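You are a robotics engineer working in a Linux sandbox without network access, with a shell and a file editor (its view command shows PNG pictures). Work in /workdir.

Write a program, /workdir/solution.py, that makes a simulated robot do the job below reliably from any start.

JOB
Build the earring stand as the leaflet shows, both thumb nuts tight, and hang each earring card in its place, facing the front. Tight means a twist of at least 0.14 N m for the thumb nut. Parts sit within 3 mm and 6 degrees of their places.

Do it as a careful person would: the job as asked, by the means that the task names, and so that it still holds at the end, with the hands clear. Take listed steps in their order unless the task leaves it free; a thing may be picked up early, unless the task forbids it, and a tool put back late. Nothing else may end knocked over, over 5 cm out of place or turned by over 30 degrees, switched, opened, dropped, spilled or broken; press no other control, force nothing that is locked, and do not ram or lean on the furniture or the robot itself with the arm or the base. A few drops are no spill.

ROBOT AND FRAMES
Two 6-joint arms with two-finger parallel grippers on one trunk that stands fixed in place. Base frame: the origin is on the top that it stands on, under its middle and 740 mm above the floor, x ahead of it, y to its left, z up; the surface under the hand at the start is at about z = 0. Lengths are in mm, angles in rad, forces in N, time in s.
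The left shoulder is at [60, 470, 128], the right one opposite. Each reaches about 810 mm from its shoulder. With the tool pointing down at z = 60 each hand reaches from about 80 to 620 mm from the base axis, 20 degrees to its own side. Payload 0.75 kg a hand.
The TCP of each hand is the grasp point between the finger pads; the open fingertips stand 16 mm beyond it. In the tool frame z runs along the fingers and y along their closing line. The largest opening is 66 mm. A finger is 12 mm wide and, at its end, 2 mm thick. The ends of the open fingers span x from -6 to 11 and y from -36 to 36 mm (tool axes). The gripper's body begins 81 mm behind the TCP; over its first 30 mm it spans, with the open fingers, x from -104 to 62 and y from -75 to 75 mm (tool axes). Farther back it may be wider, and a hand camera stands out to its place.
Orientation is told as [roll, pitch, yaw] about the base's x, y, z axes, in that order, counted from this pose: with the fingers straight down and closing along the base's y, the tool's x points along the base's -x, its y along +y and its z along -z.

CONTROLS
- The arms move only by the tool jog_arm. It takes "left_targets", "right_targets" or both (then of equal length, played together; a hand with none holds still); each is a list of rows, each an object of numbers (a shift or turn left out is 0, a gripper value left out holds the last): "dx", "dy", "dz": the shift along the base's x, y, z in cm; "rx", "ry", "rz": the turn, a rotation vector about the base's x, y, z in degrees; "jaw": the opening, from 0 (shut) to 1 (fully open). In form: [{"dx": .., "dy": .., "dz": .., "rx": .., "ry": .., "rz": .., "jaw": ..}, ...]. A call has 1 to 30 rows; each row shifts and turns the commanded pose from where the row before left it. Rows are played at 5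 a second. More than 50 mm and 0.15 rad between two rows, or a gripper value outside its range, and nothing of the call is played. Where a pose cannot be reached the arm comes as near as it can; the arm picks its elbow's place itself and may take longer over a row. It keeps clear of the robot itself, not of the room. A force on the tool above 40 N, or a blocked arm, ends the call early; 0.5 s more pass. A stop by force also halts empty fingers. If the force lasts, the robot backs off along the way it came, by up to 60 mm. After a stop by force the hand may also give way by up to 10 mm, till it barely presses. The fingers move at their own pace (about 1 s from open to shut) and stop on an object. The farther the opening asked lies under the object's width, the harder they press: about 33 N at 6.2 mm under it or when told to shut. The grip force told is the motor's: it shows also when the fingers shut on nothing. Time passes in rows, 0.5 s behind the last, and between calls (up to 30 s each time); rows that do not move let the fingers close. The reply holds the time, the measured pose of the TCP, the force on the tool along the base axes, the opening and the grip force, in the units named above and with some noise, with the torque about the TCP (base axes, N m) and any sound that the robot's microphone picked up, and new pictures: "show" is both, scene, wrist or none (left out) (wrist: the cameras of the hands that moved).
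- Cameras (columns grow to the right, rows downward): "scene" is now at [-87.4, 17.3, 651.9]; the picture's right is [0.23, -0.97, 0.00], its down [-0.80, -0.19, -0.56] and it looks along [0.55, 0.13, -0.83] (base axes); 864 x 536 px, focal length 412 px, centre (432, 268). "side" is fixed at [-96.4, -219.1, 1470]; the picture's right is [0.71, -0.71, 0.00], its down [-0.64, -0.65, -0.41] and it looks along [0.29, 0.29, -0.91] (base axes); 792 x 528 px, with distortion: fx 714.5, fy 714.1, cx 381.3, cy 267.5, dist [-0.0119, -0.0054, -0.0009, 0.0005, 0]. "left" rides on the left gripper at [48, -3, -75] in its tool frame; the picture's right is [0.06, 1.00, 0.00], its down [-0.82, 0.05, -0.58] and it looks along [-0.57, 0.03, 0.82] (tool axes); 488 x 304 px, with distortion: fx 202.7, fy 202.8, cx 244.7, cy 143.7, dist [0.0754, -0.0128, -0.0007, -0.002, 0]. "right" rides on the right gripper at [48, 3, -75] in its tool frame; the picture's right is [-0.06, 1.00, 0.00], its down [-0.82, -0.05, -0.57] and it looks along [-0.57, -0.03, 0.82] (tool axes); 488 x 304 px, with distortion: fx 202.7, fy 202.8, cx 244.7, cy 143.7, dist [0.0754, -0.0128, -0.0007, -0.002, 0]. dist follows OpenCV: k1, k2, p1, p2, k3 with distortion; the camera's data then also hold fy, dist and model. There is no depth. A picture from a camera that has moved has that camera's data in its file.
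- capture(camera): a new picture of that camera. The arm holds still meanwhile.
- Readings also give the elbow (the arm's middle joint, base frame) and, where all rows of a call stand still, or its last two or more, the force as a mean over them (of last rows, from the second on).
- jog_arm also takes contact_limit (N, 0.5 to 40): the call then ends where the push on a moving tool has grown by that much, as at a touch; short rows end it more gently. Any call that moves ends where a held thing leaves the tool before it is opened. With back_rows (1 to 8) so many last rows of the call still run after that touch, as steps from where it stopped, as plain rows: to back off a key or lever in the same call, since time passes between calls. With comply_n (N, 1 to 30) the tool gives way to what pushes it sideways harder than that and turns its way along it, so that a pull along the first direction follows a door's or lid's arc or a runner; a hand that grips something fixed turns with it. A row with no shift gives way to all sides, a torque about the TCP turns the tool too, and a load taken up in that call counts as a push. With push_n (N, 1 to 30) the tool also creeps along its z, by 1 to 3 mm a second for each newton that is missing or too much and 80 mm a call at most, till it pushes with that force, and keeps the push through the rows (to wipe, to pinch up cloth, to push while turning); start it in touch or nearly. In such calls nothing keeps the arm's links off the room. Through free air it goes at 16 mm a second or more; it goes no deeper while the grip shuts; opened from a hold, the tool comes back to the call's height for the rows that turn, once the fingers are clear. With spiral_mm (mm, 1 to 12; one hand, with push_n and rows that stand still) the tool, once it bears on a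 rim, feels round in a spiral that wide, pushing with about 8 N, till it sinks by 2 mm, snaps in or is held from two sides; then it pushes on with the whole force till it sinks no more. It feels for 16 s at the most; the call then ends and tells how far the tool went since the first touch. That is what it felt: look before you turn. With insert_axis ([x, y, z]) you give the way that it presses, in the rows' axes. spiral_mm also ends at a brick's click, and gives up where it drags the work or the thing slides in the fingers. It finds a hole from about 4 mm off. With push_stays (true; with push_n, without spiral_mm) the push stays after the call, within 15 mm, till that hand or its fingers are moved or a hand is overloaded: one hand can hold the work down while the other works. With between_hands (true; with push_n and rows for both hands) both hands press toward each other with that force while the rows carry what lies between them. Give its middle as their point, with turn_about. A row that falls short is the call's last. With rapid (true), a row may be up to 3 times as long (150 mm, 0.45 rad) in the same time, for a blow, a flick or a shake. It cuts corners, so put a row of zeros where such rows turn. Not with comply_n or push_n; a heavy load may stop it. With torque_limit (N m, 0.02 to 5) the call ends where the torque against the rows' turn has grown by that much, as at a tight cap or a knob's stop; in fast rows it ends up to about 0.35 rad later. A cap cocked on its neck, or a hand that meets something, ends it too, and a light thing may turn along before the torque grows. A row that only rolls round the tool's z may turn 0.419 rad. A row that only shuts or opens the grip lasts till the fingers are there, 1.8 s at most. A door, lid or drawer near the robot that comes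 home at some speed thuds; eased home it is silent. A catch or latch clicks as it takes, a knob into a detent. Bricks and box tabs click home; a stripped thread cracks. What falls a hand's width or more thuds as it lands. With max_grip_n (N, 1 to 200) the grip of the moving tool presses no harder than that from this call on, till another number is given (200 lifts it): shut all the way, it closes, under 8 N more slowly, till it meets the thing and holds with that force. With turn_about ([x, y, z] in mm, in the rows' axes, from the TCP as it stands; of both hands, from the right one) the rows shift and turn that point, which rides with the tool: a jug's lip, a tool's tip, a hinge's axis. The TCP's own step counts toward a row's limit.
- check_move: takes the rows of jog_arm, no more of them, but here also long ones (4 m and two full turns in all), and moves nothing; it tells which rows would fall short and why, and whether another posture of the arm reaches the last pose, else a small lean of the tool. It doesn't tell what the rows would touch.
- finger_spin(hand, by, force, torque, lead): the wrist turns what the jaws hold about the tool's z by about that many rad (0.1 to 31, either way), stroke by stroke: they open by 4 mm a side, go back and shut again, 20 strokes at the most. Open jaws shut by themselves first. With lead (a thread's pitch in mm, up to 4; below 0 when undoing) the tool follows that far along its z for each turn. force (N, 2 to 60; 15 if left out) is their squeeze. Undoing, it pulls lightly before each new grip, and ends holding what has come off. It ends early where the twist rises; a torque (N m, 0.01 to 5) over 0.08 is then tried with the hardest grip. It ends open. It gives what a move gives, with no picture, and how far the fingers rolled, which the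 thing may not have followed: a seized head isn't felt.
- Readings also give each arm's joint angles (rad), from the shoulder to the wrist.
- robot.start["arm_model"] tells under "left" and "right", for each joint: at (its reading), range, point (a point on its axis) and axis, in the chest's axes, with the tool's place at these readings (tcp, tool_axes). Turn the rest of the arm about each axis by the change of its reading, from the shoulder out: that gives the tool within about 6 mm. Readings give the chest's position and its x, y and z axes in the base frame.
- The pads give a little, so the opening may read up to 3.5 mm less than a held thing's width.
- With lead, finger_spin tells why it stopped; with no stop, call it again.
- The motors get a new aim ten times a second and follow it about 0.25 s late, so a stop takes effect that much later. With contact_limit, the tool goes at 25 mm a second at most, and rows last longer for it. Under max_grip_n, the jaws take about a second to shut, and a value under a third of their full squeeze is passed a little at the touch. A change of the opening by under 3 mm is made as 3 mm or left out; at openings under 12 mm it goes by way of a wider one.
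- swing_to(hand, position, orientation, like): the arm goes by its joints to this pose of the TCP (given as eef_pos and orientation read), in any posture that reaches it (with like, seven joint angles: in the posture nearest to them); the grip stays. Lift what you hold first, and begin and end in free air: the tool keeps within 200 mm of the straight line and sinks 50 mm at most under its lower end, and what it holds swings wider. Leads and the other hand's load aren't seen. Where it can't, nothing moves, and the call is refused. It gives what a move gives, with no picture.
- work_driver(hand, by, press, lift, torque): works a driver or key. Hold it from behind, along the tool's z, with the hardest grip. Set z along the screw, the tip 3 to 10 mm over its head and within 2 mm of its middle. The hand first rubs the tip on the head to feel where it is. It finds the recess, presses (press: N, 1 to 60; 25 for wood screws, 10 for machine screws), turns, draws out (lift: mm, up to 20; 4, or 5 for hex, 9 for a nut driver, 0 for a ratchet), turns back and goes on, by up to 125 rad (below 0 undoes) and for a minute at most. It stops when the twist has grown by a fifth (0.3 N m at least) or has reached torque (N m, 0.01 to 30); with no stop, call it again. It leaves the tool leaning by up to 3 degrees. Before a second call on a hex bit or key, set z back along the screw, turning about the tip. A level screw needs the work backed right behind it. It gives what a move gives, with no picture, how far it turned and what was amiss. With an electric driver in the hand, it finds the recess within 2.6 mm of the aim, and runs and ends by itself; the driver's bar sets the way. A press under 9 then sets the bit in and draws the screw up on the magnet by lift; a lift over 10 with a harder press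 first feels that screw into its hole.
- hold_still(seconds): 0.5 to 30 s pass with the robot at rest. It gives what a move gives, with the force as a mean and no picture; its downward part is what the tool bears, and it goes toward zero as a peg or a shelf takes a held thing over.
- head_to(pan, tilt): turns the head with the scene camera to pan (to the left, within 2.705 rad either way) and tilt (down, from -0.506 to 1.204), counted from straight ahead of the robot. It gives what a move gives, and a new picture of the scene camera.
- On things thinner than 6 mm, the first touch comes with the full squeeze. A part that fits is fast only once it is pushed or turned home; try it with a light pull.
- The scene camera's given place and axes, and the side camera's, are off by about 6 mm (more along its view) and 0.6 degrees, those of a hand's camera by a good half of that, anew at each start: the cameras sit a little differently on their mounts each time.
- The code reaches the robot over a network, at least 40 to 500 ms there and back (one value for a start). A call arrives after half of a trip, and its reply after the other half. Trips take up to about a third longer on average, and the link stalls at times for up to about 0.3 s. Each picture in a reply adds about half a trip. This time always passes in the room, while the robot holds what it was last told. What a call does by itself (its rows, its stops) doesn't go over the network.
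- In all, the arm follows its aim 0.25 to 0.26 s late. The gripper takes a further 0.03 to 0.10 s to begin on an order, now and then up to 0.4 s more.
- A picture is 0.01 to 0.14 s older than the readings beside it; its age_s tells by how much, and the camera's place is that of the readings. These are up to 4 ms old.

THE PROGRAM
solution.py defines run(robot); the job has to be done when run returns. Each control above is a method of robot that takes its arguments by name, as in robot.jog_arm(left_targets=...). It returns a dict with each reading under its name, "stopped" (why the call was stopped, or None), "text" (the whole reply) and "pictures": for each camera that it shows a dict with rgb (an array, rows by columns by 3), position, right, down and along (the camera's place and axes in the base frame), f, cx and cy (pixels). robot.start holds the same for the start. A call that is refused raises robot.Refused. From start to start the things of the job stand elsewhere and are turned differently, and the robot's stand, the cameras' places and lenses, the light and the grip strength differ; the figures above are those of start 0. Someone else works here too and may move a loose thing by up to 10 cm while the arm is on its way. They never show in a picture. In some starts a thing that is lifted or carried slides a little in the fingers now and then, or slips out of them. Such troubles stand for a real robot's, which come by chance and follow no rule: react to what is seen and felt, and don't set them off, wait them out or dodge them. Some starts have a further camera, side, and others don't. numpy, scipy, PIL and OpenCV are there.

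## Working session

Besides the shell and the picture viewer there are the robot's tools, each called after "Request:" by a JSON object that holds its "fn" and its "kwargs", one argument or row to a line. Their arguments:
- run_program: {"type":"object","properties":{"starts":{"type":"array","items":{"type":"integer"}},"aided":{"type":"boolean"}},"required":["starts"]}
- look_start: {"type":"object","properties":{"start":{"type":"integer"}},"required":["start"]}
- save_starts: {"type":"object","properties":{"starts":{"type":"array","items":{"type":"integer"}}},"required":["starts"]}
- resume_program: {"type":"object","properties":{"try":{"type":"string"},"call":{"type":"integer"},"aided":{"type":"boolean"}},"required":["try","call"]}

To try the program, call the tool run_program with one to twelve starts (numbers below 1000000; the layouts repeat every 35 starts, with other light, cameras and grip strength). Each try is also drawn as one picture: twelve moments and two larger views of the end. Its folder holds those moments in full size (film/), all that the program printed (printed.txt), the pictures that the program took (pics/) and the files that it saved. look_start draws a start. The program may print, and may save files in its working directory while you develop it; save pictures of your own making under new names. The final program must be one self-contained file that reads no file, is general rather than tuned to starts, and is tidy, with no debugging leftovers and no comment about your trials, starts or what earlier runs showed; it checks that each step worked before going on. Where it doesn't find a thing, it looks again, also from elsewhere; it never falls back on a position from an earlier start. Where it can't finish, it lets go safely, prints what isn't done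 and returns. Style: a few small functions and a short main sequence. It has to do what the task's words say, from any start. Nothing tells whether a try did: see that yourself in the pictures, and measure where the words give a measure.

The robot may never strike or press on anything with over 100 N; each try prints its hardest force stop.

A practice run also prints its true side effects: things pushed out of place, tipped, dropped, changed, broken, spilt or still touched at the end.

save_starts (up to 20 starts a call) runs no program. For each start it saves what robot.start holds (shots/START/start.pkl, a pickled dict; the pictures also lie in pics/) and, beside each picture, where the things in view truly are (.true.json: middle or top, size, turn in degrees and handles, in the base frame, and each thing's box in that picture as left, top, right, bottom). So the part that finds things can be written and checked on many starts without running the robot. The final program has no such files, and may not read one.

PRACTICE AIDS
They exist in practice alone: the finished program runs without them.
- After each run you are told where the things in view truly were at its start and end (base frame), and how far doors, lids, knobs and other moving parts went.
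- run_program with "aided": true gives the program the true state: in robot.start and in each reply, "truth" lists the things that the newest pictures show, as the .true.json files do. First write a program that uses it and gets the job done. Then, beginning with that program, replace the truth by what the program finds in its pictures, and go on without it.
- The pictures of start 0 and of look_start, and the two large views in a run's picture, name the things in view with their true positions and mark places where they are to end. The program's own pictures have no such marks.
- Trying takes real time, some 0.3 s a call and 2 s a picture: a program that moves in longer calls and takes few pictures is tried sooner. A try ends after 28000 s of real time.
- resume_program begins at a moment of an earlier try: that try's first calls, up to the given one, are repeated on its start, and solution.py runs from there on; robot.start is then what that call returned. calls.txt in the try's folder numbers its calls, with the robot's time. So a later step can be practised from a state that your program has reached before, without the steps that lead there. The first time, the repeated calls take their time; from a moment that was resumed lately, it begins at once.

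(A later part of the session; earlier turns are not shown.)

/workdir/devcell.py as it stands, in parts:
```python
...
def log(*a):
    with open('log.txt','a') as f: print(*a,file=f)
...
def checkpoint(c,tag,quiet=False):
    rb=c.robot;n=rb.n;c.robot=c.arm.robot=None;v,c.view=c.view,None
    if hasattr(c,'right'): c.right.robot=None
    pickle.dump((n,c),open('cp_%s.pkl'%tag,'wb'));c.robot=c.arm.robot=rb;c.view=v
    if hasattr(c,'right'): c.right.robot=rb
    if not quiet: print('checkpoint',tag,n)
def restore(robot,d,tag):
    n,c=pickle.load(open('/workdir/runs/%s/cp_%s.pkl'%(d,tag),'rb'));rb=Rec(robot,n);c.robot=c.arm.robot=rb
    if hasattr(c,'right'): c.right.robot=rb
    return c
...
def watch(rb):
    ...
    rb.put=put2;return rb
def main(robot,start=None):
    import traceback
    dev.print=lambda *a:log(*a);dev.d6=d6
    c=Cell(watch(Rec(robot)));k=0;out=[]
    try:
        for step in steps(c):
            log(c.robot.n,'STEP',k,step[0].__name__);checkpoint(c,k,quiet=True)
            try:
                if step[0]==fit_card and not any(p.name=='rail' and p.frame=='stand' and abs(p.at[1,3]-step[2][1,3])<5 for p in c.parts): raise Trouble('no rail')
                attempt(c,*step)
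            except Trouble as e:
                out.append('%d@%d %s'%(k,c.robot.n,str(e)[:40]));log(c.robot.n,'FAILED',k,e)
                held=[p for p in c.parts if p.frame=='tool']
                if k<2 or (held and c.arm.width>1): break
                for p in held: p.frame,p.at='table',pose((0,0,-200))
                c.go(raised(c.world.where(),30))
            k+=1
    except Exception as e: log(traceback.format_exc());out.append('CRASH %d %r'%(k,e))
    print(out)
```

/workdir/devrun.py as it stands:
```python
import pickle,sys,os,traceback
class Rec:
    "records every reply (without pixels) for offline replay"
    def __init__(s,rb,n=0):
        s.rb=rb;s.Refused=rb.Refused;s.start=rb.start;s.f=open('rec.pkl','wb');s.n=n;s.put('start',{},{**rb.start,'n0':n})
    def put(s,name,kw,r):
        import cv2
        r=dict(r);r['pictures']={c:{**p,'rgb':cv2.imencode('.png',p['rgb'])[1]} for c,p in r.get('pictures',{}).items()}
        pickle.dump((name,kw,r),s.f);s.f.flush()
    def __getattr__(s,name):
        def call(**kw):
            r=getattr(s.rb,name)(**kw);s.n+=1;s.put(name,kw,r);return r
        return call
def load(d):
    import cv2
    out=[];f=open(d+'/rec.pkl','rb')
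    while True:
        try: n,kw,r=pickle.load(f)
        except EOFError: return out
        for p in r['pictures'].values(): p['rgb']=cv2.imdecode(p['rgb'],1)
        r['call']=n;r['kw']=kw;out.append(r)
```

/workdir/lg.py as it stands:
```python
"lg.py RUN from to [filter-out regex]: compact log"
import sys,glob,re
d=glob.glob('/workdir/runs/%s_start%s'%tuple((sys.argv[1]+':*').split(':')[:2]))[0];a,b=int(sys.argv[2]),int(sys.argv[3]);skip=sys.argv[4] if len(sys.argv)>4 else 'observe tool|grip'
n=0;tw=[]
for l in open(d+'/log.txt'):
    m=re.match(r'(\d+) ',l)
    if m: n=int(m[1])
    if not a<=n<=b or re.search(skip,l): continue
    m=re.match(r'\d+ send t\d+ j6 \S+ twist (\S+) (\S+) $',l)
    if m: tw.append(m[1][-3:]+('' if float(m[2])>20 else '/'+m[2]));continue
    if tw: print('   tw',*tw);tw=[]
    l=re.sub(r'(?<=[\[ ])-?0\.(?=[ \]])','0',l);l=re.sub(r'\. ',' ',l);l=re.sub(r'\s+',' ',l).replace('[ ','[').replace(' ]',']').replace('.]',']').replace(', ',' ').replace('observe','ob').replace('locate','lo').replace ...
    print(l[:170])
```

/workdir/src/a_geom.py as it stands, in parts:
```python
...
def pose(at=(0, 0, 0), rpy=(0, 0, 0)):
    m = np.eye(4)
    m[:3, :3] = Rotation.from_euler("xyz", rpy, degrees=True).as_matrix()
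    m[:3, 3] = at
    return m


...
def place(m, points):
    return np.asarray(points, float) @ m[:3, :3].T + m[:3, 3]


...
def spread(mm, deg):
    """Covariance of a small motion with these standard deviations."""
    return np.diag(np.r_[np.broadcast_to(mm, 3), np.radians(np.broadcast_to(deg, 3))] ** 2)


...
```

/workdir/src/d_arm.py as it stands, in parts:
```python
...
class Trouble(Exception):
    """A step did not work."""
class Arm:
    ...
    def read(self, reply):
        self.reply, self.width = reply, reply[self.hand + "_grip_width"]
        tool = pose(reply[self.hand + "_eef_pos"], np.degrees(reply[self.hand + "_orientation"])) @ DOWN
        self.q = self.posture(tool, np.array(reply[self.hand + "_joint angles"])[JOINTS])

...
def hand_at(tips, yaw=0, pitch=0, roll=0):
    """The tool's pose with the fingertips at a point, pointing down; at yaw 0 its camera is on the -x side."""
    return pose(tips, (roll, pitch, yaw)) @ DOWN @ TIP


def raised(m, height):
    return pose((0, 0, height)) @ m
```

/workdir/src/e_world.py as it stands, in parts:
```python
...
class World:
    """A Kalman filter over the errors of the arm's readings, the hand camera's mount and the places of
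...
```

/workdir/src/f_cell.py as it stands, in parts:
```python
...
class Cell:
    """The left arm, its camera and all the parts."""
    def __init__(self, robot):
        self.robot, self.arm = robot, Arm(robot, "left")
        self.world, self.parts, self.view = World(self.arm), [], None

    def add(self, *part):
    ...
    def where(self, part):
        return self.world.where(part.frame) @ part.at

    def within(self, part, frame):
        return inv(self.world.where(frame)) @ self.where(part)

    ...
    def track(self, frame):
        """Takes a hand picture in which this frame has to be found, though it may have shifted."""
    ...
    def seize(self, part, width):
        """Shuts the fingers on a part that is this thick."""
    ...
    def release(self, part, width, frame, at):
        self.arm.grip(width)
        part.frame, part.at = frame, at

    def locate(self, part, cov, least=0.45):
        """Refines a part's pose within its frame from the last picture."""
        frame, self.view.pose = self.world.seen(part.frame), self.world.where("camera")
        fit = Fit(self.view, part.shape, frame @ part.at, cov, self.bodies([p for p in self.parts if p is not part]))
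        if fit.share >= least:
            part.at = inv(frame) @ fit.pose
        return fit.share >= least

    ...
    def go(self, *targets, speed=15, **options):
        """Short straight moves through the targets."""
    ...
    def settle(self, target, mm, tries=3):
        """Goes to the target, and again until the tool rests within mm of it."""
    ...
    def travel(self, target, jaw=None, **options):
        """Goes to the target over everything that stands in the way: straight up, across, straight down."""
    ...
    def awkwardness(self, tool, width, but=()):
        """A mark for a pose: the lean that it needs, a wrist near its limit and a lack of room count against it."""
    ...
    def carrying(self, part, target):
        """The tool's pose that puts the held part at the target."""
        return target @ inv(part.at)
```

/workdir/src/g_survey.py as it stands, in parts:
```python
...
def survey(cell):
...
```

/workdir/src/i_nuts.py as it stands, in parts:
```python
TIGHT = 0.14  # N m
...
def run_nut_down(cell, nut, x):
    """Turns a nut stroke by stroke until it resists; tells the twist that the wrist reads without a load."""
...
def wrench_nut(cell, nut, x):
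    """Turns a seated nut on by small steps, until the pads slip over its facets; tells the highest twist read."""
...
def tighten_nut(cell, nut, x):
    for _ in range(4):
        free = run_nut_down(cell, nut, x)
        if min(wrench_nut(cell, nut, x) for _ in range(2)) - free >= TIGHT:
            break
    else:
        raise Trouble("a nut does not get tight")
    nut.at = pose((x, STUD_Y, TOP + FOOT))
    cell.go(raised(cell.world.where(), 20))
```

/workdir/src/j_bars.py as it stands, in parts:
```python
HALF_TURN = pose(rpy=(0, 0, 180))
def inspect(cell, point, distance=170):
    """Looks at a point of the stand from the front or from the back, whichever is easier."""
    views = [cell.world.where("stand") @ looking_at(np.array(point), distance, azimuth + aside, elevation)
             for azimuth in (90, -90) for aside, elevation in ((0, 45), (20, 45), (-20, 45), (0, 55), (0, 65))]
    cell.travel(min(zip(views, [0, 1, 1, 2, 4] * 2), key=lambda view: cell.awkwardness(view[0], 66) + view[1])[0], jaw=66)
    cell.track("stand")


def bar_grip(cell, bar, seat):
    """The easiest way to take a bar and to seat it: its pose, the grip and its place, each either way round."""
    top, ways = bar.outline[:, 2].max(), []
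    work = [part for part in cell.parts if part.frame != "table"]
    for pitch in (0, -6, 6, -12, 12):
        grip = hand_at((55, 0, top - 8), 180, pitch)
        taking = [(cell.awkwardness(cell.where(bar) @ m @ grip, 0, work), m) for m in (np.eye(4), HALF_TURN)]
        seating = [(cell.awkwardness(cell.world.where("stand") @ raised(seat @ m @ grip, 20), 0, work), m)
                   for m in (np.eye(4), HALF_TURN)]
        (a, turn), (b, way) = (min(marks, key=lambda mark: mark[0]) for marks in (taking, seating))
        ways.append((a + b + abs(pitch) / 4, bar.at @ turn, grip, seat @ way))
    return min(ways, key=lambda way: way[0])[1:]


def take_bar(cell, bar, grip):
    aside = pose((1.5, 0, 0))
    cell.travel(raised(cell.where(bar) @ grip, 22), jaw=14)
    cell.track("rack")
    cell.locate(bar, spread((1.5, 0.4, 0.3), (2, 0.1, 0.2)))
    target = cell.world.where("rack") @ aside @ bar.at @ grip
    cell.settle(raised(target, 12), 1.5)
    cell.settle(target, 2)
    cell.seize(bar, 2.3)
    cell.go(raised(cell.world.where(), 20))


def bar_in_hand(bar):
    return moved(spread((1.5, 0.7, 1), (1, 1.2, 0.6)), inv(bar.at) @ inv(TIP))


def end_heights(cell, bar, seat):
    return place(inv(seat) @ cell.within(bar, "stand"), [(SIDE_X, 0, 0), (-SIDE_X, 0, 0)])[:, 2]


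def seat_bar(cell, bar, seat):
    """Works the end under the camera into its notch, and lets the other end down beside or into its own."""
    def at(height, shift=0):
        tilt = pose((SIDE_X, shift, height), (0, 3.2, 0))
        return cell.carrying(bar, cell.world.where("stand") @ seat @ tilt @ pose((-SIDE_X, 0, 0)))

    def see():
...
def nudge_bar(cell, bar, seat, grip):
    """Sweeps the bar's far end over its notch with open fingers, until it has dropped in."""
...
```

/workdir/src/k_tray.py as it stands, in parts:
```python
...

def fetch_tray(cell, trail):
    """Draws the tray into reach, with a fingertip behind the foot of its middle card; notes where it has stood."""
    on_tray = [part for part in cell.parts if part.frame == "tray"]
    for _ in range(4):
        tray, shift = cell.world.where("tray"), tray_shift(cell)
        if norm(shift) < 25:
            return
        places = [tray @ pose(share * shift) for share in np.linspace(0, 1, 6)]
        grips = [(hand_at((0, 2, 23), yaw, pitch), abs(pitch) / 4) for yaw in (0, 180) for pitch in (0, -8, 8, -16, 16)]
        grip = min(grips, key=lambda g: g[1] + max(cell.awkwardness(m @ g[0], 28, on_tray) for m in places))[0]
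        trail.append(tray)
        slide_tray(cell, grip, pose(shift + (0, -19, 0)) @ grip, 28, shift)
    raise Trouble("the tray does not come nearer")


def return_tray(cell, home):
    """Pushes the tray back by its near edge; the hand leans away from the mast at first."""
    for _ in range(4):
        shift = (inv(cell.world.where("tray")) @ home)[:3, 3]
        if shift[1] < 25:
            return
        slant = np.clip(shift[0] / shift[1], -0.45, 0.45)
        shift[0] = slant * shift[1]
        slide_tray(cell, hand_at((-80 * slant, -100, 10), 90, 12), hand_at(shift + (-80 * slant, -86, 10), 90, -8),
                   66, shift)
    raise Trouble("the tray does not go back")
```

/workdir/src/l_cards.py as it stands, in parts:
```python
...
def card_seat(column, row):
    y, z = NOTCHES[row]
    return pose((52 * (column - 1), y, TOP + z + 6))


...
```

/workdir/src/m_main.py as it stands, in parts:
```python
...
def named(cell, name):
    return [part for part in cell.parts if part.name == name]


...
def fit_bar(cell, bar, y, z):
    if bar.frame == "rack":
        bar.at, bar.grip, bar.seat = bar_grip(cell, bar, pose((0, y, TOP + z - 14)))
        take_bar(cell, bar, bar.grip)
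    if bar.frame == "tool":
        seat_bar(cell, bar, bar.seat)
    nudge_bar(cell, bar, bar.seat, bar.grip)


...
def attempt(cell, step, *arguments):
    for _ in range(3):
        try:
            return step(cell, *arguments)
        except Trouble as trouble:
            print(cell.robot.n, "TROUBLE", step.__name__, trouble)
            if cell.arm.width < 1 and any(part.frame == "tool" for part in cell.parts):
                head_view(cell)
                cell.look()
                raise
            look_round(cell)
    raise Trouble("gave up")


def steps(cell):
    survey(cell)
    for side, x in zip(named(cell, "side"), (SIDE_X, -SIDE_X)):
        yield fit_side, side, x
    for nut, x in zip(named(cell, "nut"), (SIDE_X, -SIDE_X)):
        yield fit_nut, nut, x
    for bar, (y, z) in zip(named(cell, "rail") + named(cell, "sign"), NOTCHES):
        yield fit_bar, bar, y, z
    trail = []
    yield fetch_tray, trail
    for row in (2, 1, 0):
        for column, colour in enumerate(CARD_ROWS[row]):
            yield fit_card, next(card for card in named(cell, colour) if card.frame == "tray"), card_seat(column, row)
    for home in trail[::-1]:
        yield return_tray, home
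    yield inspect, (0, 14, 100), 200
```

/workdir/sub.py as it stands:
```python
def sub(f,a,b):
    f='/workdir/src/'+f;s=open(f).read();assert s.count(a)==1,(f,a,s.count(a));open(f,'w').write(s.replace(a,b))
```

```bash
cd /workdir; python3 - <<'E'
from sub import sub
sub('i_nuts.py','''    for _ in range(4):
        free = run_nut_down(cell, nut, x)
        if min(wrench_nut(cell, nut, x) for _ in range(2)) - free >= TIGHT:
            break
''','''    tight_strokes = 0
    for _ in range(4):
        free = run_nut_down(cell, nut, x)
        tight_strokes += sum(wrench_nut(cell, nut, x) - free >= TIGHT for _ in range(2))
        if tight_strokes >= 2:
            break
''')
s=open('src/j_bars.py').read()
a=s.index('def bar_grip')
s=s[:a]+'''def bar_grip(cell, bar, seat):
    """The easiest way to take a bar by its middle and to seat it: its pose, the grip and its place, either way round."""
    work, ways = [part for part in cell.parts if part.frame != "table"], []
    for pitch in (0, -6, 6, -12, 12):
        grip = hand_at((0, 0, 8 if bar.name == "rail" else 23), 180, pitch)
        taking = [(cell.awkwardness(cell.where(bar) @ m @ grip, 0, work), m) for m in (np.eye(4), HALF_TURN)]
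        seating = [(cell.awkwardness(cell.world.where("stand") @ raised(seat @ m @ grip, 20), 0, work), m)
                   for m in (np.eye(4), HALF_TURN)]
        (a, turn), (b, way) = (min(marks, key=lambda mark: mark[0]) for marks in (taking, seating))
        ways.append((a + b + abs(pitch) / 4, bar.at @ turn, grip, seat @ way))
    return min(ways, key=lambda way: way[0])[1:]


def take_bar(cell, bar, grip):
    """Looks at one end of an upright bar, then takes it by the middle, keeping a little off the sign in the rack."""
    def at(x, height):
        return cell.world.where(bar.frame) @ pose((1, 0, height)) @ bar.at @ pose((x, 0, 0)) @ grip

    cell.travel(at(55, 30), jaw=11)
    cell.track(bar.frame)
    cell.locate(bar, spread((1.5, 0.4, 0.3), (2, 0.1, 0.2)))
    cell.go(at(0, 30))
    cell.track(bar.frame)
    cell.settle(at(0, bar.outline[:, 2].max() / 2 + 7), 1.3)
    cell.settle(at(0, 0), 2)
    cell.seize(bar, 2.3)
    cell.go(raised(cell.world.where(), 22))


def seat_bar(cell, bar, seat):
    """Sets the bar down beside its notches and draws it across them until it has dropped in."""
    def at(*offset):
        return cell.carrying(bar, cell.world.where("stand") @ seat @ pose(offset))

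    def height():
        return (inv(seat) @ cell.within(bar, "stand"))[2, 3]

    cell.travel(at(40, -4, 32))
    cell.track("stand")
    for _ in range(4):
        cell.go(at(0, -4, 26))
        cell.track("stand")
        cell.settle(at(0, -4, 20), 1.2)
        cell.go(at(0, -4, 9), at(2.5, -4, 6), at(-2.5, -4, 4), at(0, -4, 4), speed=2, pressing=True)
        beside = height()
        cell.go(at(0, 4, 1), at(2, 0, -1), at(-2, -1.5, -3), at(0, 0, -3), speed=2, pressing=True)
        print(cell.robot.n, "SEAT", round(beside, 1), round(height(), 1))
        if height() < max(beside - 5.5, 1.5):
            break
    else:
        raise Trouble(f"the {bar.name} does not go into its notches")
    cell.go(at(0, 0, height()), pressing=True)
    cell.release(bar, 14, "stand", seat)
    cell.go(raised(cell.world.where(), 35))


def bar_is_seated(cell, bar, seat):
    inspect(cell, place(seat, (0, 0, 10)))
    if not cell.locate(bar, spread((1.5, 1, 4), (2, 2, 0.5))):
        raise Trouble(f"the {bar.name} is not on the stand")
    return place(inv(seat) @ bar.at, [(SIDE_X, 0, 0), (-SIDE_X, 0, 0)])[:, 2].max() < 2.5
'''
open('src/j_bars.py','w').write(s)
sub('m_main.py','''    if bar.frame == "rack":
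        bar.at, bar.grip, bar.seat = bar_grip(cell, bar, pose((0, y, TOP + z - 14)))
        take_bar(cell, bar, bar.grip)
    if bar.frame == "tool":
        seat_bar(cell, bar, bar.seat)
    nudge_bar(cell, bar, bar.seat, bar.grip)
''','''    for _ in range(4):
        if bar.frame != "tool":
            bar.at, grip, bar.seat = bar_grip(cell, bar, pose((0, y, TOP + z - 14)))
            take_bar(cell, bar, grip)
        seat_bar(cell, bar, bar.seat)
        if bar_is_seated(cell, bar, bar.seat):
            bar.at = bar.seat
            return
    raise Trouble(f"the {bar.name} does not sit in both notches")
''')
s=open('src/m_main.py').read()
a=s.index('def steps')
s=s[:a]+'''def steps(cell):
    sides, cards = (SIDE_X, -SIDE_X), {colour: named(cell, colour) for colour in CARDS}
    return [*[(fit_side, side, x) for side, x in zip(named(cell, "side"), sides)],
            *[(fit_nut, nut, x) for nut, x in zip(named(cell, "nut"), sides)],
            *[(fit_bar, bar, y, z) for bar, (y, z) in zip(named(cell, "rail") + named(cell, "sign"), NOTCHES)],
            (fetch_tray,),
            *[(fit_card, cards[colour].pop(0), card_seat(column, row))
              for row in (2, 1, 0) for column, colour in enumerate(CARD_ROWS[row])],
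            (return_tray,),
            (inspect, (0, 14, 100), 200)]
'''
open('src/m_main.py','w').write(s)
sub('k_tray.py','def fetch_tray(cell, trail):','def fetch_tray(cell):')
sub('k_tray.py','        trail.append(tray)\n','        cell.tray_trail.append(tray)\n')
sub('k_tray.py','''def return_tray(cell, home):
    """Pushes the tray back by its near edge; the hand leans away from the mast at first."""
    for _ in range(4):
        shift = (inv(cell.world.where("tray")) @ home)[:3, 3]
        if shift[1] < 25:
            return
''','''def return_tray(cell):
    """Pushes the tray back by its near edge the way it came; the hand leans away from the mast at first."""
    for _ in range(12):
        if not cell.tray_trail:
            return
        shift = (inv(cell.world.where("tray")) @ cell.tray_trail[-1])[:3, 3]
        if shift[1] < 25:
            cell.tray_trail.pop()
            continue
''')
sub('f_cell.py','''        self.world, self.parts, self.view = World(self.arm), [], None
''','''        self.world, self.parts, self.view, self.tray_trail = World(self.arm), [], None, []
''')
s=open('devcell.py').read()
a=s.index('def main(')
s=s[:a]+'''def main(robot,start=None,until=99):
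    import traceback
    dev.print=lambda *a:log(*a);dev.d6=d6
    k=0;out=[]
    try:
        if start:
            c=restore(robot,*start);watch(c.robot);k=start[1]
            if not hasattr(c,'tray_trail'): c.tray_trail=[]
        else: c=Cell(watch(Rec(robot)));survey(c)
        for step in steps(c)[k:until]:
            log(c.robot.n,'STEP',k,step[0].__name__);checkpoint(c,k,quiet=True)
            try:
                if step[0]==fit_card and not any(p.name=='rail' and p.frame=='stand' and abs(p.at[1,3]-step[2][1,3])<5 for p in c.parts): raise Trouble('no rail')
                attempt(c,*step)
            except Trouble as e:
                out.append('%d@%d %s'%(k,c.robot.n,str(e)[:40]));log(c.robot.n,'FAILED',k,e)
                held=[p for p in c.parts if p.frame=='tool']
                if k<2 or (held and c.arm.width>1): break
                for p in held: p.frame,p.at='table',pose((0,0,-200))
                c.go(raised(c.world.where(),30))
            k+=1
    except Exception as e: log(traceback.format_exc());out.append('CRASH %d %r'%(k,e))
    print(out)
'''
open('devcell.py','w').write(s)
E
grep STEP runs/027_start12/log.txt | head -7; cat > solution.py <<'E'
from devcell import main
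def run(robot): main(robot,('027_start12',4),8)
E
```

```text
9 STEP 0 fit_side
23 STEP 1 fit_side
38 STEP 2 fit_nut
195 STEP 3 fit_nut
358 STEP 4 fit_bar
377 STEP 5 fit_bar
395 STEP 6 fit_bar
```

Request:
{"fn": "resume_program", "kwargs": {
  "try": "027_start12",
  "call": 358,
  "aided": true
}}

```text
start 12: the program crashed; ended at 696 s after 0 calls; force stops 0; side effects: none; picture: runs/028_start12/film.png
truly, at the start (base frame, mm): earring stand base middle [381.0, 253.0, 18.0], turned -81.0 degrees; stepped side middle [308.0, 568.0, 84.0], turned -93.0 degrees; stepped side middle [306.0, 528.0, 84.0], turned -93.0 degrees; card rail middle [293.0, 415.0, 32.0], turned -3.0 degrees; card rail middle [294.0, 441.0, 32.0], turned -3.0 degrees; card rail middle [295.0, 467.0, 32.0], turned -3.0 degrees; stall sign middle [296.0, 493.0, 45.0], turned -3.0 degrees; earring card middle [417.0, 13.0, 31.0], turned -95.0 degrees; earring card middle [366.0, 73.0, 31.0], turned -95.0 degrees; earring card middle [469.0, -47.0, 31.0], turned -95.0 degrees; earring card middle [357.0, -38.0, 31.0], turned -95.0 degrees; earring card middle [422.0, 69.0, 31.0], turned -95.0 degrees; earring card middle [473.0, 8.0, 31.0], turned -95.0 degrees; earring card middle [413.0, -43.0, 31.0], turned -95.0 degrees; earring card middle [361.0, 17.0, 31.0], turned -95.0 degrees; earring card middle [478.0, 64.0, 31.0], turned -95.0 degrees
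truly, at the end (base frame, mm): earring stand base middle [376.0, 259.0, 18.0], turned -84.0 degrees; stepped side middle [369.0, 344.0, 84.0], turned -84.0 degrees; stepped side middle [387.0, 175.0, 84.0], turned -84.0 degrees; card rail middle [293.0, 415.0, 32.0], turned -2.0 degrees; card rail middle [294.0, 441.0, 32.0], turned -2.0 degrees; card rail middle [295.0, 467.0, 32.0], turned -2.0 degrees; stall sign middle [296.0, 493.0, 45.0], turned -2.0 degrees; earring card middle [417.0, 13.0, 31.0], turned -95.0 degrees; earring card middle [366.0, 73.0, 31.0], turned -95.0 degrees; earring card middle [469.0, -47.0, 31.0], turned -95.0 degrees; earring card middle [357.0, -38.0, 31.0], turned -95.0 degrees; earring card middle [422.0, 69.0, 31.0], turned -95.0 degrees; earring card middle [473.0, 8.0, 31.0], turned -95.0 degrees; earring card middle [413.0, -43.0, 31.0], turned -95.0 degrees; earring card middle [361.0, 17.0, 31.0], turned -95.0 degrees; earring card middle [478.0, 64.0, 31.0], turned -95.0 degrees
Traceback (most recent call last):
  File "solution.py", line 1, in <module>
    from devcell import main
ModuleNotFoundError: No module named 'devcell'
```

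```bash
cd /workdir; cat > sol.sh <<'E'
#!/bin/bash
# sol.sh "args of main" [module]
cat > /workdir/solution.py <<X
import sys; sys.path.insert(0,'/workdir')
from ${2:-devcell} import main
def run(robot): main(robot$1)
X
E
chmod +x sol.sh; ./sol.sh ",('027_start12',4),8"
```

```text
(no output)
```

Request:
{"fn": "resume_program", "kwargs": {
  "try": "027_start12",
  "call": 358,
  "aided": true
}}

```text
start 12: the program ran to its end; ended at 898 s after 93 calls; force stops 0; side effects: es rail0 is still touched; picture: runs/029_start12/film.png
truly, at the start (base frame, mm): earring stand base middle [381.0, 253.0, 18.0], turned -81.0 degrees; stepped side middle [308.0, 568.0, 84.0], turned -93.0 degrees; stepped side middle [306.0, 528.0, 84.0], turned -93.0 degrees; card rail middle [293.0, 415.0, 32.0], turned -3.0 degrees; card rail middle [294.0, 441.0, 32.0], turned -3.0 degrees; card rail middle [295.0, 467.0, 32.0], turned -3.0 degrees; stall sign middle [296.0, 493.0, 45.0], turned -3.0 degrees; earring card middle [417.0, 13.0, 31.0], turned -95.0 degrees; earring card middle [366.0, 73.0, 31.0], turned -95.0 degrees; earring card middle [469.0, -47.0, 31.0], turned -95.0 degrees; earring card middle [357.0, -38.0, 31.0], turned -95.0 degrees; earring card middle [422.0, 69.0, 31.0], turned -95.0 degrees; earring card middle [473.0, 8.0, 31.0], turned -95.0 degrees; earring card middle [413.0, -43.0, 31.0], turned -95.0 degrees; earring card middle [361.0, 17.0, 31.0], turned -95.0 degrees; earring card middle [478.0, 64.0, 31.0], turned -95.0 degrees
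truly, at the end (base frame, mm): earring stand base middle [376.0, 258.0, 18.0], turned -84.0 degrees; stepped side middle [369.0, 343.0, 84.0], turned -84.0 degrees; stepped side middle [388.0, 174.0, 84.0], turned -84.0 degrees; card rail middle [203.0, 635.0, 257.0], turned -1.0 degrees; card rail middle [294.0, 441.0, 32.0], turned -2.0 degrees; card rail middle [295.0, 467.0, 32.0], turned -2.0 degrees; stall sign middle [296.0, 493.0, 45.0], turned -2.0 degrees; earring card middle [417.0, 13.0, 31.0], turned -95.0 degrees; earring card middle [366.0, 73.0, 31.0], turned -95.0 degrees; earring card middle [469.0, -47.0, 31.0], turned -95.0 degrees; earring card middle [357.0, -38.0, 31.0], turned -95.0 degrees; earring card middle [422.0, 69.0, 31.0], turned -95.0 degrees; earring card middle [473.0, 8.0, 31.0], turned -95.0 degrees; earring card middle [413.0, -43.0, 31.0], turned -95.0 degrees; earring card middle [361.0, 17.0, 31.0], turned -95.0 degrees; earring card middle [478.0, 64.0, 31.0], turned -95.0 degrees
['4@451 gave up']
```

```bash
cd /workdir; python3 lg.py 029 358 400
```

```text
358 STEP 4 fit_bar 
359 t702 r26 [239 417 75] err [0.2 0.1 -0.6] [-0.2 -0.3 0.1] F [1.6 0.1 0.6] w 10.7 
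360 ob rack 0.80 [-1.2 -1.2 -0.3] [0.2 -0.1 -0.3] 
360 lo rail rack True 0.86/123 [-0.1 -0.3 0 -1.2 0 -0.1] 
361 t704 r6 [296 412 74] err [0.3 -0.5 -2.2] [0 0 -0.1] F [-0.7 -1.2 -0.4] w 10.7 
362 ob rack 0.86 [0.1 -0.5 -0.3] [0.1 0.1 0] 
363 t706 r2 [298 414 62] err [1.5 0.6 -1] [0.2 0 -0.1] F [-0.1 -0.5 1.2] w 10.7 
364 t707 r1 [296 414 64] err [-0.7 1 0.3] [0.3 0.3 -0.2] F [1.9 -1.1 -0.6] w 10.7 
365 t709 r3 [296 413 46] err [0.1 0.5 -0.6] [0.1 0 -0.1] F [0.7 0.2 1.0] w 10.7 
367 t712 r3 [297 415 68] err [0.5 1 1.1] [0 0 -0.2] F [0.0 -0.9 -2.3] w 1.8 
368 t716 r14 [353 291 121] err [0.4 -0.2 2.2] [-0.2 -0.2 -0.1] F [-0.2 0.1 1.2] w 1.8 
369 ob stand 0.79 [0.7 1 -0.4] [0 0 0.1] 
370 t719 r5 [357 254 115] err [0.8 1.9 2] [0.1 -0.2 0.1] F [-1.5 2.4 -0.5] w 1.8 
371 ob stand 0.95 [0.1 -0.1 0.2] [0 0 0] 
372 t720 r2 [357 253 107] err [1 0.9 1] [-0.1 0 0.2] F [-0.7 0.0 0.3] w 1.8 
373 t722 r1 [357 253 107] err [0.9 0.9 0.8] [-0.1 0 0.2] F [0.7 -0.5 0.9] w 1.8 
374 t723 r1 [356 251 107] err [0 -0.6 0.5] [0.1 -0.1 -0.2] F [0.4 -0.2 0.3] w 1.8 
375 t726 r14 [356 251 94] err [0.5 -1.1 4] [-0.4 -0.4 0.2] F [0.6 0.1 6.4] w 1.8 
376 t730 r13 [355 251 94] err [3 -0.6 10.6] [-0.8 -1.5 0.3] F [-1.2 0.2 13.8] w 1.8 
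376 SEAT 8.0 7.4 
377 t732 r4 [356 251 112] err [0.4 -0.7 -0.8] [0.2 0.3 0.1] F [-0.9 -1.0 -1.5] w 1.8 
378 ob stand 0.96 [-0.5 0.7 0] [0 0 0] 
379 t733 r1 [355 252 106] err [-0.3 0.8 -0.7] [0 -0.1 0.1] F [1.9 -0.7 0.3] w 1.8 
380 t737 r14 [357 251 94] err [1.5 -0.5 3.6] [-0.2 -0.5 -0.1] F [-1.1 0.4 5.8] w 1.8 
381 t741 r13 [355 250 94] err [3.8 -0.2 10.6] [-0.8 -1.6 0] F [0.0 1.9 14.0] w 1.8 
381 SEAT 7.5 7.4 
382 t742 r4 [354 251 109] err [-1.3 -0.7 -3.3] [0.2 0 -0.2] F [-0.9 -0.2 -1.3] w 1.8 
383 ob stand 0.95 [0 -0.3 0.2] [-0.1 0 0.1] 
384 t744 r1 [354 251 105] err [-1.4 -0.5 -0.9] [-0.1 -0.3 -0.2] F [0.0 -0.7 0.5] w 1.8 
385 t745 r1 [356 251 106] err [0.7 0 0] [0.1 0.1 -0.2] F [-1.4 1.7 -0.4] w 1.8 
386 t749 r14 [357 251 94] err [1.4 -0.5 3.8] [-0.2 -0.2 0] F [0.8 -1.5 4.4] w 1.8 
387 t752 r13 [356 250 94] err [4 -0.3 10.6] [-0.7 -1.2 0.1] F [-1.9 1.3 15.1] w 1.8 
387 SEAT 7.7 7.4 
388 t754 r4 [357 251 111] err [1.1 -0.4 -1.5] [0.2 0.4 -0.1] F [-0.1 -0.3 -1.1] w 1.8 
389 ob stand 0.95 [-0.3 -0.1 0] [0 0 0] 
390 t756 r1 [357 252 107] err [1.4 0.6 0.5] [0.1 -0.3 -0.1] F [2.9 -1.1 0.4] w 1.8 
391 t757 r1 [357 252 107] err [0.9 0.6 0.4] [0.1 -0.2 -0.1] F [2.1 -1.8 -0.9] w 1.8 
392 t760 r14 [358 251 94] err [1.8 -0.4 3.6] [-0.1 -0.2 -0.1] F [-0.9 -1.3 6.3] w 1.8 
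393 t764 r13 [356 250 94] err [3.8 0 10.7] [-0.6 -1.3 -0.1] F [-1.1 0.9 11.9] w 1.8 
393 SEAT 7.6 7.5 
393 TROUBLE fit_bar the rail does not go into its notches 
394 t766 r5 [357 250 123] err [1.1 -0.8 -0.5] [0.1 0 -0.1] F [-0.1 -0.4 -0.7] w 1.8 
395 t770 r17 [204 640 270] err [0.3 -0.1 -1] [0.1 0 0] F [-0.4 -1.1 -1.3] w 1.8 
stand [-6 0 0 0 0 -1] 
rack [-7 1 1 0 0 -1] 
tray [-7 -2 -3 0 0 -1] 
397 t781 r15 [351 298 119] err [0.1 -0.2 0.3] [0.1 0 0.1] F [0.6 0.8 1.3] w 1.8 
398 ob stand 0.66 [-6.2 0.1 -0.4] [0.1 0.1 -0.5] 
399 t783 r6 [356 253 111] err [0.6 1.8 -1.2] [0.3 -0.3 -0.3] F [-1.9 1.7 -0.5] w 1.8 
400 ob stand 0.96 [0.3 -0.4 0.3] [0 -0.1 -0.1] 
```

```bash
cd /workdir; python3 - <<'E'
from sub import sub
sub('j_bars.py','''        cell.go(at(0, -4, 9), at(2.5, -4, 6), at(-2.5, -4, 4), at(0, -4, 4), speed=2, pressing=True)
        beside = height()
        cell.go(at(0, 4, 1), at(2, 0, -1), at(-2, -1.5, -3), at(0, 0, -3), speed=2, pressing=True)
''','''        cell.go(at(0, -4, 13), at(3, -4, 11), at(-3, -4, 9), at(0, -4, 6), speed=2, pressing=True)
        beside = height()
        cell.go(*[at(0, y, beside - down) for y, down in ((-4, 0.5), (5, 1), (-5, 2), (5, 3), (-4, 4.5), (2, 6))],
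                at(0, 0, beside - 10), speed=2, pressing=True)
''')
s=open('devcell.py').read()
s=s.replace("dev.print=lambda *a:log(*a);dev.d6=d6","dev.print=lambda *a:log(*a);dev.d6=d6;dev.TRIES=TRIES").replace("def main(robot,start=None,until=99):","def main(robot,start=None,until=99,TRIES=3):")
open('devcell.py','w').write(s)
sub('m_main.py','''    for _ in range(3):
        try:''','''    for _ in range(TRIES):
        try:''')
E
./sol.sh ",('027_start12',4),8,1"
```

```text
(no output)
```

Request:
{"fn": "resume_program", "kwargs": {
  "try": "027_start12",
  "call": 358,
  "aided": true
}}

```text
start 12: the program ran to its end; ended at 867 s after 85 calls; force stops 0; side effects: none; picture: runs/030_start12/film.png
truly, at the start (base frame, mm): earring stand base middle [381.0, 253.0, 18.0], turned -81.0 degrees; stepped side middle [308.0, 568.0, 84.0], turned -93.0 degrees; stepped side middle [306.0, 528.0, 84.0], turned -93.0 degrees; card rail middle [293.0, 415.0, 32.0], turned -3.0 degrees; card rail middle [294.0, 441.0, 32.0], turned -3.0 degrees; card rail middle [295.0, 467.0, 32.0], turned -3.0 degrees; stall sign middle [296.0, 493.0, 45.0], turned -3.0 degrees; earring card middle [417.0, 13.0, 31.0], turned -95.0 degrees; earring card middle [366.0, 73.0, 31.0], turned -95.0 degrees; earring card middle [469.0, -47.0, 31.0], turned -95.0 degrees; earring card middle [357.0, -38.0, 31.0], turned -95.0 degrees; earring card middle [422.0, 69.0, 31.0], turned -95.0 degrees; earring card middle [473.0, 8.0, 31.0], turned -95.0 degrees; earring card middle [413.0, -43.0, 31.0], turned -95.0 degrees; earring card middle [361.0, 17.0, 31.0], turned -95.0 degrees; earring card middle [478.0, 64.0, 31.0], turned -95.0 degrees
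truly, at the end (base frame, mm): earring stand base middle [374.0, 260.0, 18.0], turned -83.0 degrees; stepped side middle [367.0, 345.0, 84.0], turned -83.0 degrees; stepped side middle [386.0, 176.0, 84.0], turned -83.0 degrees; card rail middle [350.0, 258.0, 74.0], turned -83.0 degrees; card rail middle [388.0, 262.0, 102.0], turned -83.0 degrees; card rail middle [426.0, 266.0, 130.0], turned -83.0 degrees; stall sign middle [452.0, 269.0, 171.0], turned -83.0 degrees; earring card middle [417.0, 13.0, 31.0], turned -95.0 degrees; earring card middle [366.0, 73.0, 31.0], turned -95.0 degrees; earring card middle [469.0, -47.0, 31.0], turned -95.0 degrees; earring card middle [357.0, -38.0, 31.0], turned -95.0 degrees; earring card middle [422.0, 69.0, 31.0], turned -95.0 degrees; earring card middle [473.0, 8.0, 31.0], turned -95.0 degrees; earring card middle [413.0, -43.0, 31.0], turned -95.0 degrees; earring card middle [361.0, 17.0, 31.0], turned -95.0 degrees; earring card middle [478.0, 64.0, 31.0], turned -95.0 degrees
[]
```

```bash
cd /workdir; python3 lg.py 030 358 500 'observe|grip|rows [0-9] '
```

```text
358 STEP 4 fit_bar 
359 t702 r26 [240 416 75] err [0.3 -0.6 -0.9] [-0.2 -0.3 0] F [1.6 0.0 0.6] w 10.7 
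360 lo rail rack True 0.80/128 [-0.3 -0.4 0 -1.6 0 -0.1] 
368 t716 r14 [352 292 121] err [-0.1 0.2 2.5] [-0.2 -0.2 0.2] F [0.3 0.3 0.8] w 1.8 
374 t725 r13 [356 251 94] err [0.2 -0.8 1.7] [0 -0.1 0.1] F [1.6 -1.4 2.3] w 1.8 
375 t732 r28 [352 251 86] err [0.4 -0.1 1.9] [-0.1 -0.1 -0.1] F [0.8 -0.4 6.6] w 1.8 
375 SEAT 7.7 -0.4 
379 t741 r20 [308 250 156] err [-0.6 -0.6 0.6] [0 0.2 0.3] F [2.0 -1.2 -0.9] w 65.5 
380 lo rail stand True 0.89/149 [0.4 -0.3 -0.2 -0.7 0 0] 
380 STEP 5 fit_bar 
381 t745 r13 [240 442 75] err [-1.4 -0.2 -0.4] [0 -0.1 0.1] F [0.5 0.2 1.5] w 11.1 
382 lo rail rack True 0.85/126 [0.1 -0.7 0 -2.5 0 -0.2] 
389 t758 r13 [387 295 147] err [0.1 -0.5 0.5] [-0.2 -0.2 0.2] F [-0.2 0.6 1.4] w 1.8 
394 t766 r14 [394 256 122] err [1.3 -0.6 1.4] [0 -0.5 -0.1] F [1.8 -2.2 4.0] w 1.8 
395 t773 r27 [389 256 114] err [0.9 0.3 2.2] [-0.2 -0.1 -0.1] F [-2.4 1.0 9.9] w 1.8 
395 SEAT 7.3 -0.4 
399 t782 r19 [346 256 185] err [0 0.4 0.2] [-0.4 0 0.2] F [1.2 -1.8 0.5] w 66.0 
400 lo rail stand True 0.84/152 [0.3 -0.2 0.1 -0.7 0 -0.1] 
400 STEP 6 fit_bar 
401 t786 r13 [241 469 73] err [-1.5 0.6 -2.5] [0.1 0 0.1] F [-0.2 -1.2 0.6] w 10.7 
402 lo rail rack True 0.71/138 [0 0.1 0 -0.1 0 -0.1] 
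410 t800 r15 [426 300 177] err [1.1 0.8 1.8] [0 -0.2 0.1] F [0.3 -0.2 0.2] w 1.8 
416 t809 r14 [431 259 153] err [0.8 -1.3 3.7] [-0.4 -0.5 0.1] F [2.1 -2.4 3.9] w 1.8 
417 t816 r29 [426 261 145] err [0 0.3 2] [-0.1 -0.1 0.2] F [-0.9 0.7 8.1] w 1.8 
417 SEAT 9.6 1.6 
421 t825 r18 [384 260 214] err [0.5 -0.4 1.1] [-0.2 0.2 0.2] F [1.4 -1.9 0.4] w 66.0 
422 lo rail stand True 0.81/151 [-0.1 -0.5 -0.2 -0.3 -0.1 0] 
422 STEP 7 fit_bar 
423 t829 r13 [243 496 89] err [-0.2 0.3 -1.4] [0 0.2 0.1] F [0.5 0.0 1.3] w 11.2 
424 lo sign rack True 0.83/146 [-0.6 -1.1 0 -1.7 0 -0.1] 
431 t843 r13 [449 302 217] err [0.1 0.2 -1.2] [-0.4 -0.1 0.2] F [-1.4 1.4 -2.0] w 1.8 
437 t851 r13 [454 264 195] err [-0.3 -0.7 0] [0.1 0.3 -0.2] F [2.6 -1.4 0.9] w 1.8 
438 t858 r27 [452 264 186] err [0.8 -0.1 1] [-0.2 -0.3 0] F [1.9 -2.1 8.4] w 1.8 
438 SEAT 6.1 -3.0 
442 t867 r18 [409 264 243] err [-0.8 -0.5 0.5] [-0.2 -0.1 -0.1] F [2.7 -1.2 0.7] w 65.7 
443 lo sign stand True 0.88/159 [0.1 0.2 0.2 -0.4 -0.1 0.1] 
```

```bash
cd /workdir
grep -n "STEP\|TROUBLE\|FAILED\|TRUE" runs/027_start4/log.txt | cut -d: -f2 | sed -n 7,60p | tr '\n' ';'; echo; for s in 6 13 10; do grep "observe tray" runs/027_start$s/log.txt | awk '{printf "%s ",$4}'; echo;  grep -E "locate (black|cream|teal|pink)" runs/027_start$s/log.txt | awk '{printf "%s%s:%s ",substr($3,1,1),substr($4,1,2),$6}'; echo; done
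```

```text
402 STEP 6 fit_bar;409 TROUBLE fit_bar a move was cut short;411 FAILED 6 a move was cut short;412 STEP 7 fit_bar;430 STEP 8 fetch_tray;439 TROUBLE fetch_tray the tray is not where it was;442 STEP 9 fit_card;442 FAILED 9 no rail;443 STEP 10 fit_card;443 FAILED 10 no rail;444 STEP 11 fit_card;444 FAILED 11 no rail;445 STEP 12 fit_card;447 TROUBLE fit_card the tray is not where it was;452 TROUBLE fit_card the tray is not where it was;458 TROUBLE fit_card the tray is not where it was;461 FAILED 12 gave up;462 STEP 13 fit_card;475 STEP 14 fit_card;477 TROUBLE fit_card the tray is not where it was;483 TROUBLE fit_card the tray is not where it was;489 TROUBLE fit_card the tray is not where it was;493 FAILED 14 gave up;494 STEP 15 fit_card;513 TRUE base moved [ 0.  6. -2.];519 TRUE base moved [ 3.  1. -1.];521 STEP 16 fit_card;538 STEP 17 fit_card;540 TROUBLE fit_card the tray is not where it was;556 STEP 18 return_tray;564 STEP 19 inspect;
0.76 0.73 0.82 0.95 0.62 0.71 0.74 0.70 0.62 0.70 0.68 0.68 0.61 0.76 0.76 0.84 0.82 
btr:0.62/50 bto:0.53/44 bst:0.76/55 ctr:0.70/55 cto:0.41/42 cst:0.60/57 btr:0.67/53 bto:0.77/45 bst:0.53/53 ttr:0.72/52 tto:0.65/42 tst:0.73/56 ctr:0.68/53 cto:0.35/35 cst:0.69/49 ttr:0.75/47 tto:0.69/43 tst:0.74/53 ptr:0.64/50 pto:0.41/41 pst:0.55/50 btr:0.63/48 bto:0.60/44 bst:0.70/53 ptr:0.71/49 pto:0.36/39 pst:0.54/55 
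0.77 0.82 0.81 0.90 0.67 0.69 0.59 0.67 0.68 0.68 0.72 0.72 0.72 
btr:0.68/56 bto:0.65/38 bst:0.69/57 ctr:0.79/59 cto:0.83/38 cst:0.67/58 btr:0.56/48 bto:0.68/23 bst:0.68/49 ttr:0.67/44 tto:0.77/37 tst:0.79/49 ctr:0.77/52 cto:0.82/41 cst:0.67/52 ttr:0.75/47 tto:0.88/24 tst:0.88/45 ptr:0.70/47 pto:0.72/37 pst:0.83/59 btr:0.68/49 bto:0.65/44 bst:0.55/55 ptr:0.90/34 pto:0.74/20 pst:0.88/47 
0.71 0.67 0.86 0.90 0.55 0.53 0.52 0.54 0.48 0.54 0.46 0.59 0.70 0.60 
btr:0.54/56 bto:0.61/36 bst:0.56/59 ctr:0.66/47 cto:0.52/43 cst:0.51/56 btr:0.66/43 bto:0.75/43 bst:0.49/49 ttr:0.75/51 ctr:0.73/58 cto:0.69/32 cst:0.71/54 ttr:0.72/52 tto:0.54/46 tst:0.78/49 
```

```bash
cd /workdir; python3 ov.py 027:4 433 435 439 447 s=2 g=1.0; python3 lg.py 027:4 428 448
```

```text
428 t874 r4 [481 154 221] err [0.9 -0.7 -4.8] [0.2 0.2 0.1] F [5.1 -3.6 1.6] w 13.8 
429 t879 r17 [443 213 238] err [-0.1 0.2 0.5] [0.1 0.2 0.3] F [1.9 -2.5 1.4] w 65.6 
430 ob stand 0.75 [-0.7 0.9 1.1] [0.1 0 0] 
430 lo sign stand True 0.79/141 [0.2 0 0.2 -0.4 -0.1 0] 
430 STEP 8 fetch_tray 
431 t884 r16 [436 -17 93] err [1.3 1.3 7.8] [-0.4 -0.6 0.2] F [1.7 -2.4 0.5] w 27.5 
432 ob tray 0.59 [1 2 -0.6] [-0.9 -0.1 -0.1] 
433 t886 r2 [433 -17 73] err [0.1 0.3 -6.1] [0.3 0.2 0.2] F [4.6 -5.0 0.1] w 27.5 
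434 t888 r1 [434 -18 82] err [0.7 -0.7 2.4] [0 -0.1 0] F [0.9 -0.8 -0.6] w 27.5 
435 t890 r5 [433 -17 39] err [0.5 -0.3 1.8] [-0.1 -0.4 0.1] F [0.7 -0.1 1.2] w 27.5 
436 t895 r21 [225 13 36] err [8.4 2.6 -2] [0.3 -0.3 0.8] F [3.6 -3.1 0.3] w 28.2 
437 t897 r7 [239 11 78] err [0.7 -1.2 -2.5] [0.1 0.2 -0.5] F [-0.3 -1.0 -0.8] w 27.5 
438 t900 r7 [225 45 141] err [-0.1 -0.4 -1.5] [0.1 0.1 -0.2] F [2.6 -2.3 0.3] w 65.6 
439 ob tray 0.24 [0 0 0] [0 0 0] 
439 ob tray 0.25 [0 0 0] [0 0 0] 
439 ob tray 0.43 [0 0 0] [0 0 0] 
439 TROUBLE fetch_tray the tray is not where it was 
440 t903 r4 [225 46 170] err [-0.5 0.8 -1.5] [0.1 0.1 0.1] F [-0.3 -0.5 -1.8] w 65.6 
441 t909 r24 [199 639 268] err [-0.2 0.2 -2.1] [-0.1 0.1 -0.1] F [-0.6 -1.2 -1.8] w 65.6 
stand [-9 -6 5 0 0 0] 
rack [-9 -5 8 0 0 0] 
tray [4 -1 -1 1 0 19] 
442 STEP 9 fit_card 
442 FAILED 9 no rail 
443 t919 r5 [199 639 297] err [-0.5 0.3 -1.5] [0 0.2 0] F [-0.5 -0.3 -1.9] w 65.6 
443 STEP 10 fit_card 
443 FAILED 10 no rail 
444 t921 r5 [199 640 326] err [0.2 0.7 -1] [0 -0.1 0] F [0.1 -0.8 -2.0] w 65.6 
444 STEP 11 fit_card 
444 FAILED 11 no rail 
445 t923 r4 [199 640 355] err [0 0.4 -1.1] [0 0 -0.1] F [-0.9 -0.7 -2.3] w 65.6 
445 STEP 12 fit_card 
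446 t930 r29 [202 -63 89] err [-1.5 2 0.8] [0 0 0.3] F [-0.2 1.3 0.5] w 25.6 
447 ob tray 0.42 [0 0 0] [0 0 0] 
447 ob tray 0.42 [0 0 0] [0 0 0] 
447 ob tray 0.42 [0 0 0] [0 0 0] 
447 TROUBLE fit_card the tray is not where it was 
448 t933 r5 [201 -63 116] err [-1 -0.1 -3.3] [0.3 0.2 0.1] F [-1.0 3.8 -0.7] w 25.6 
```

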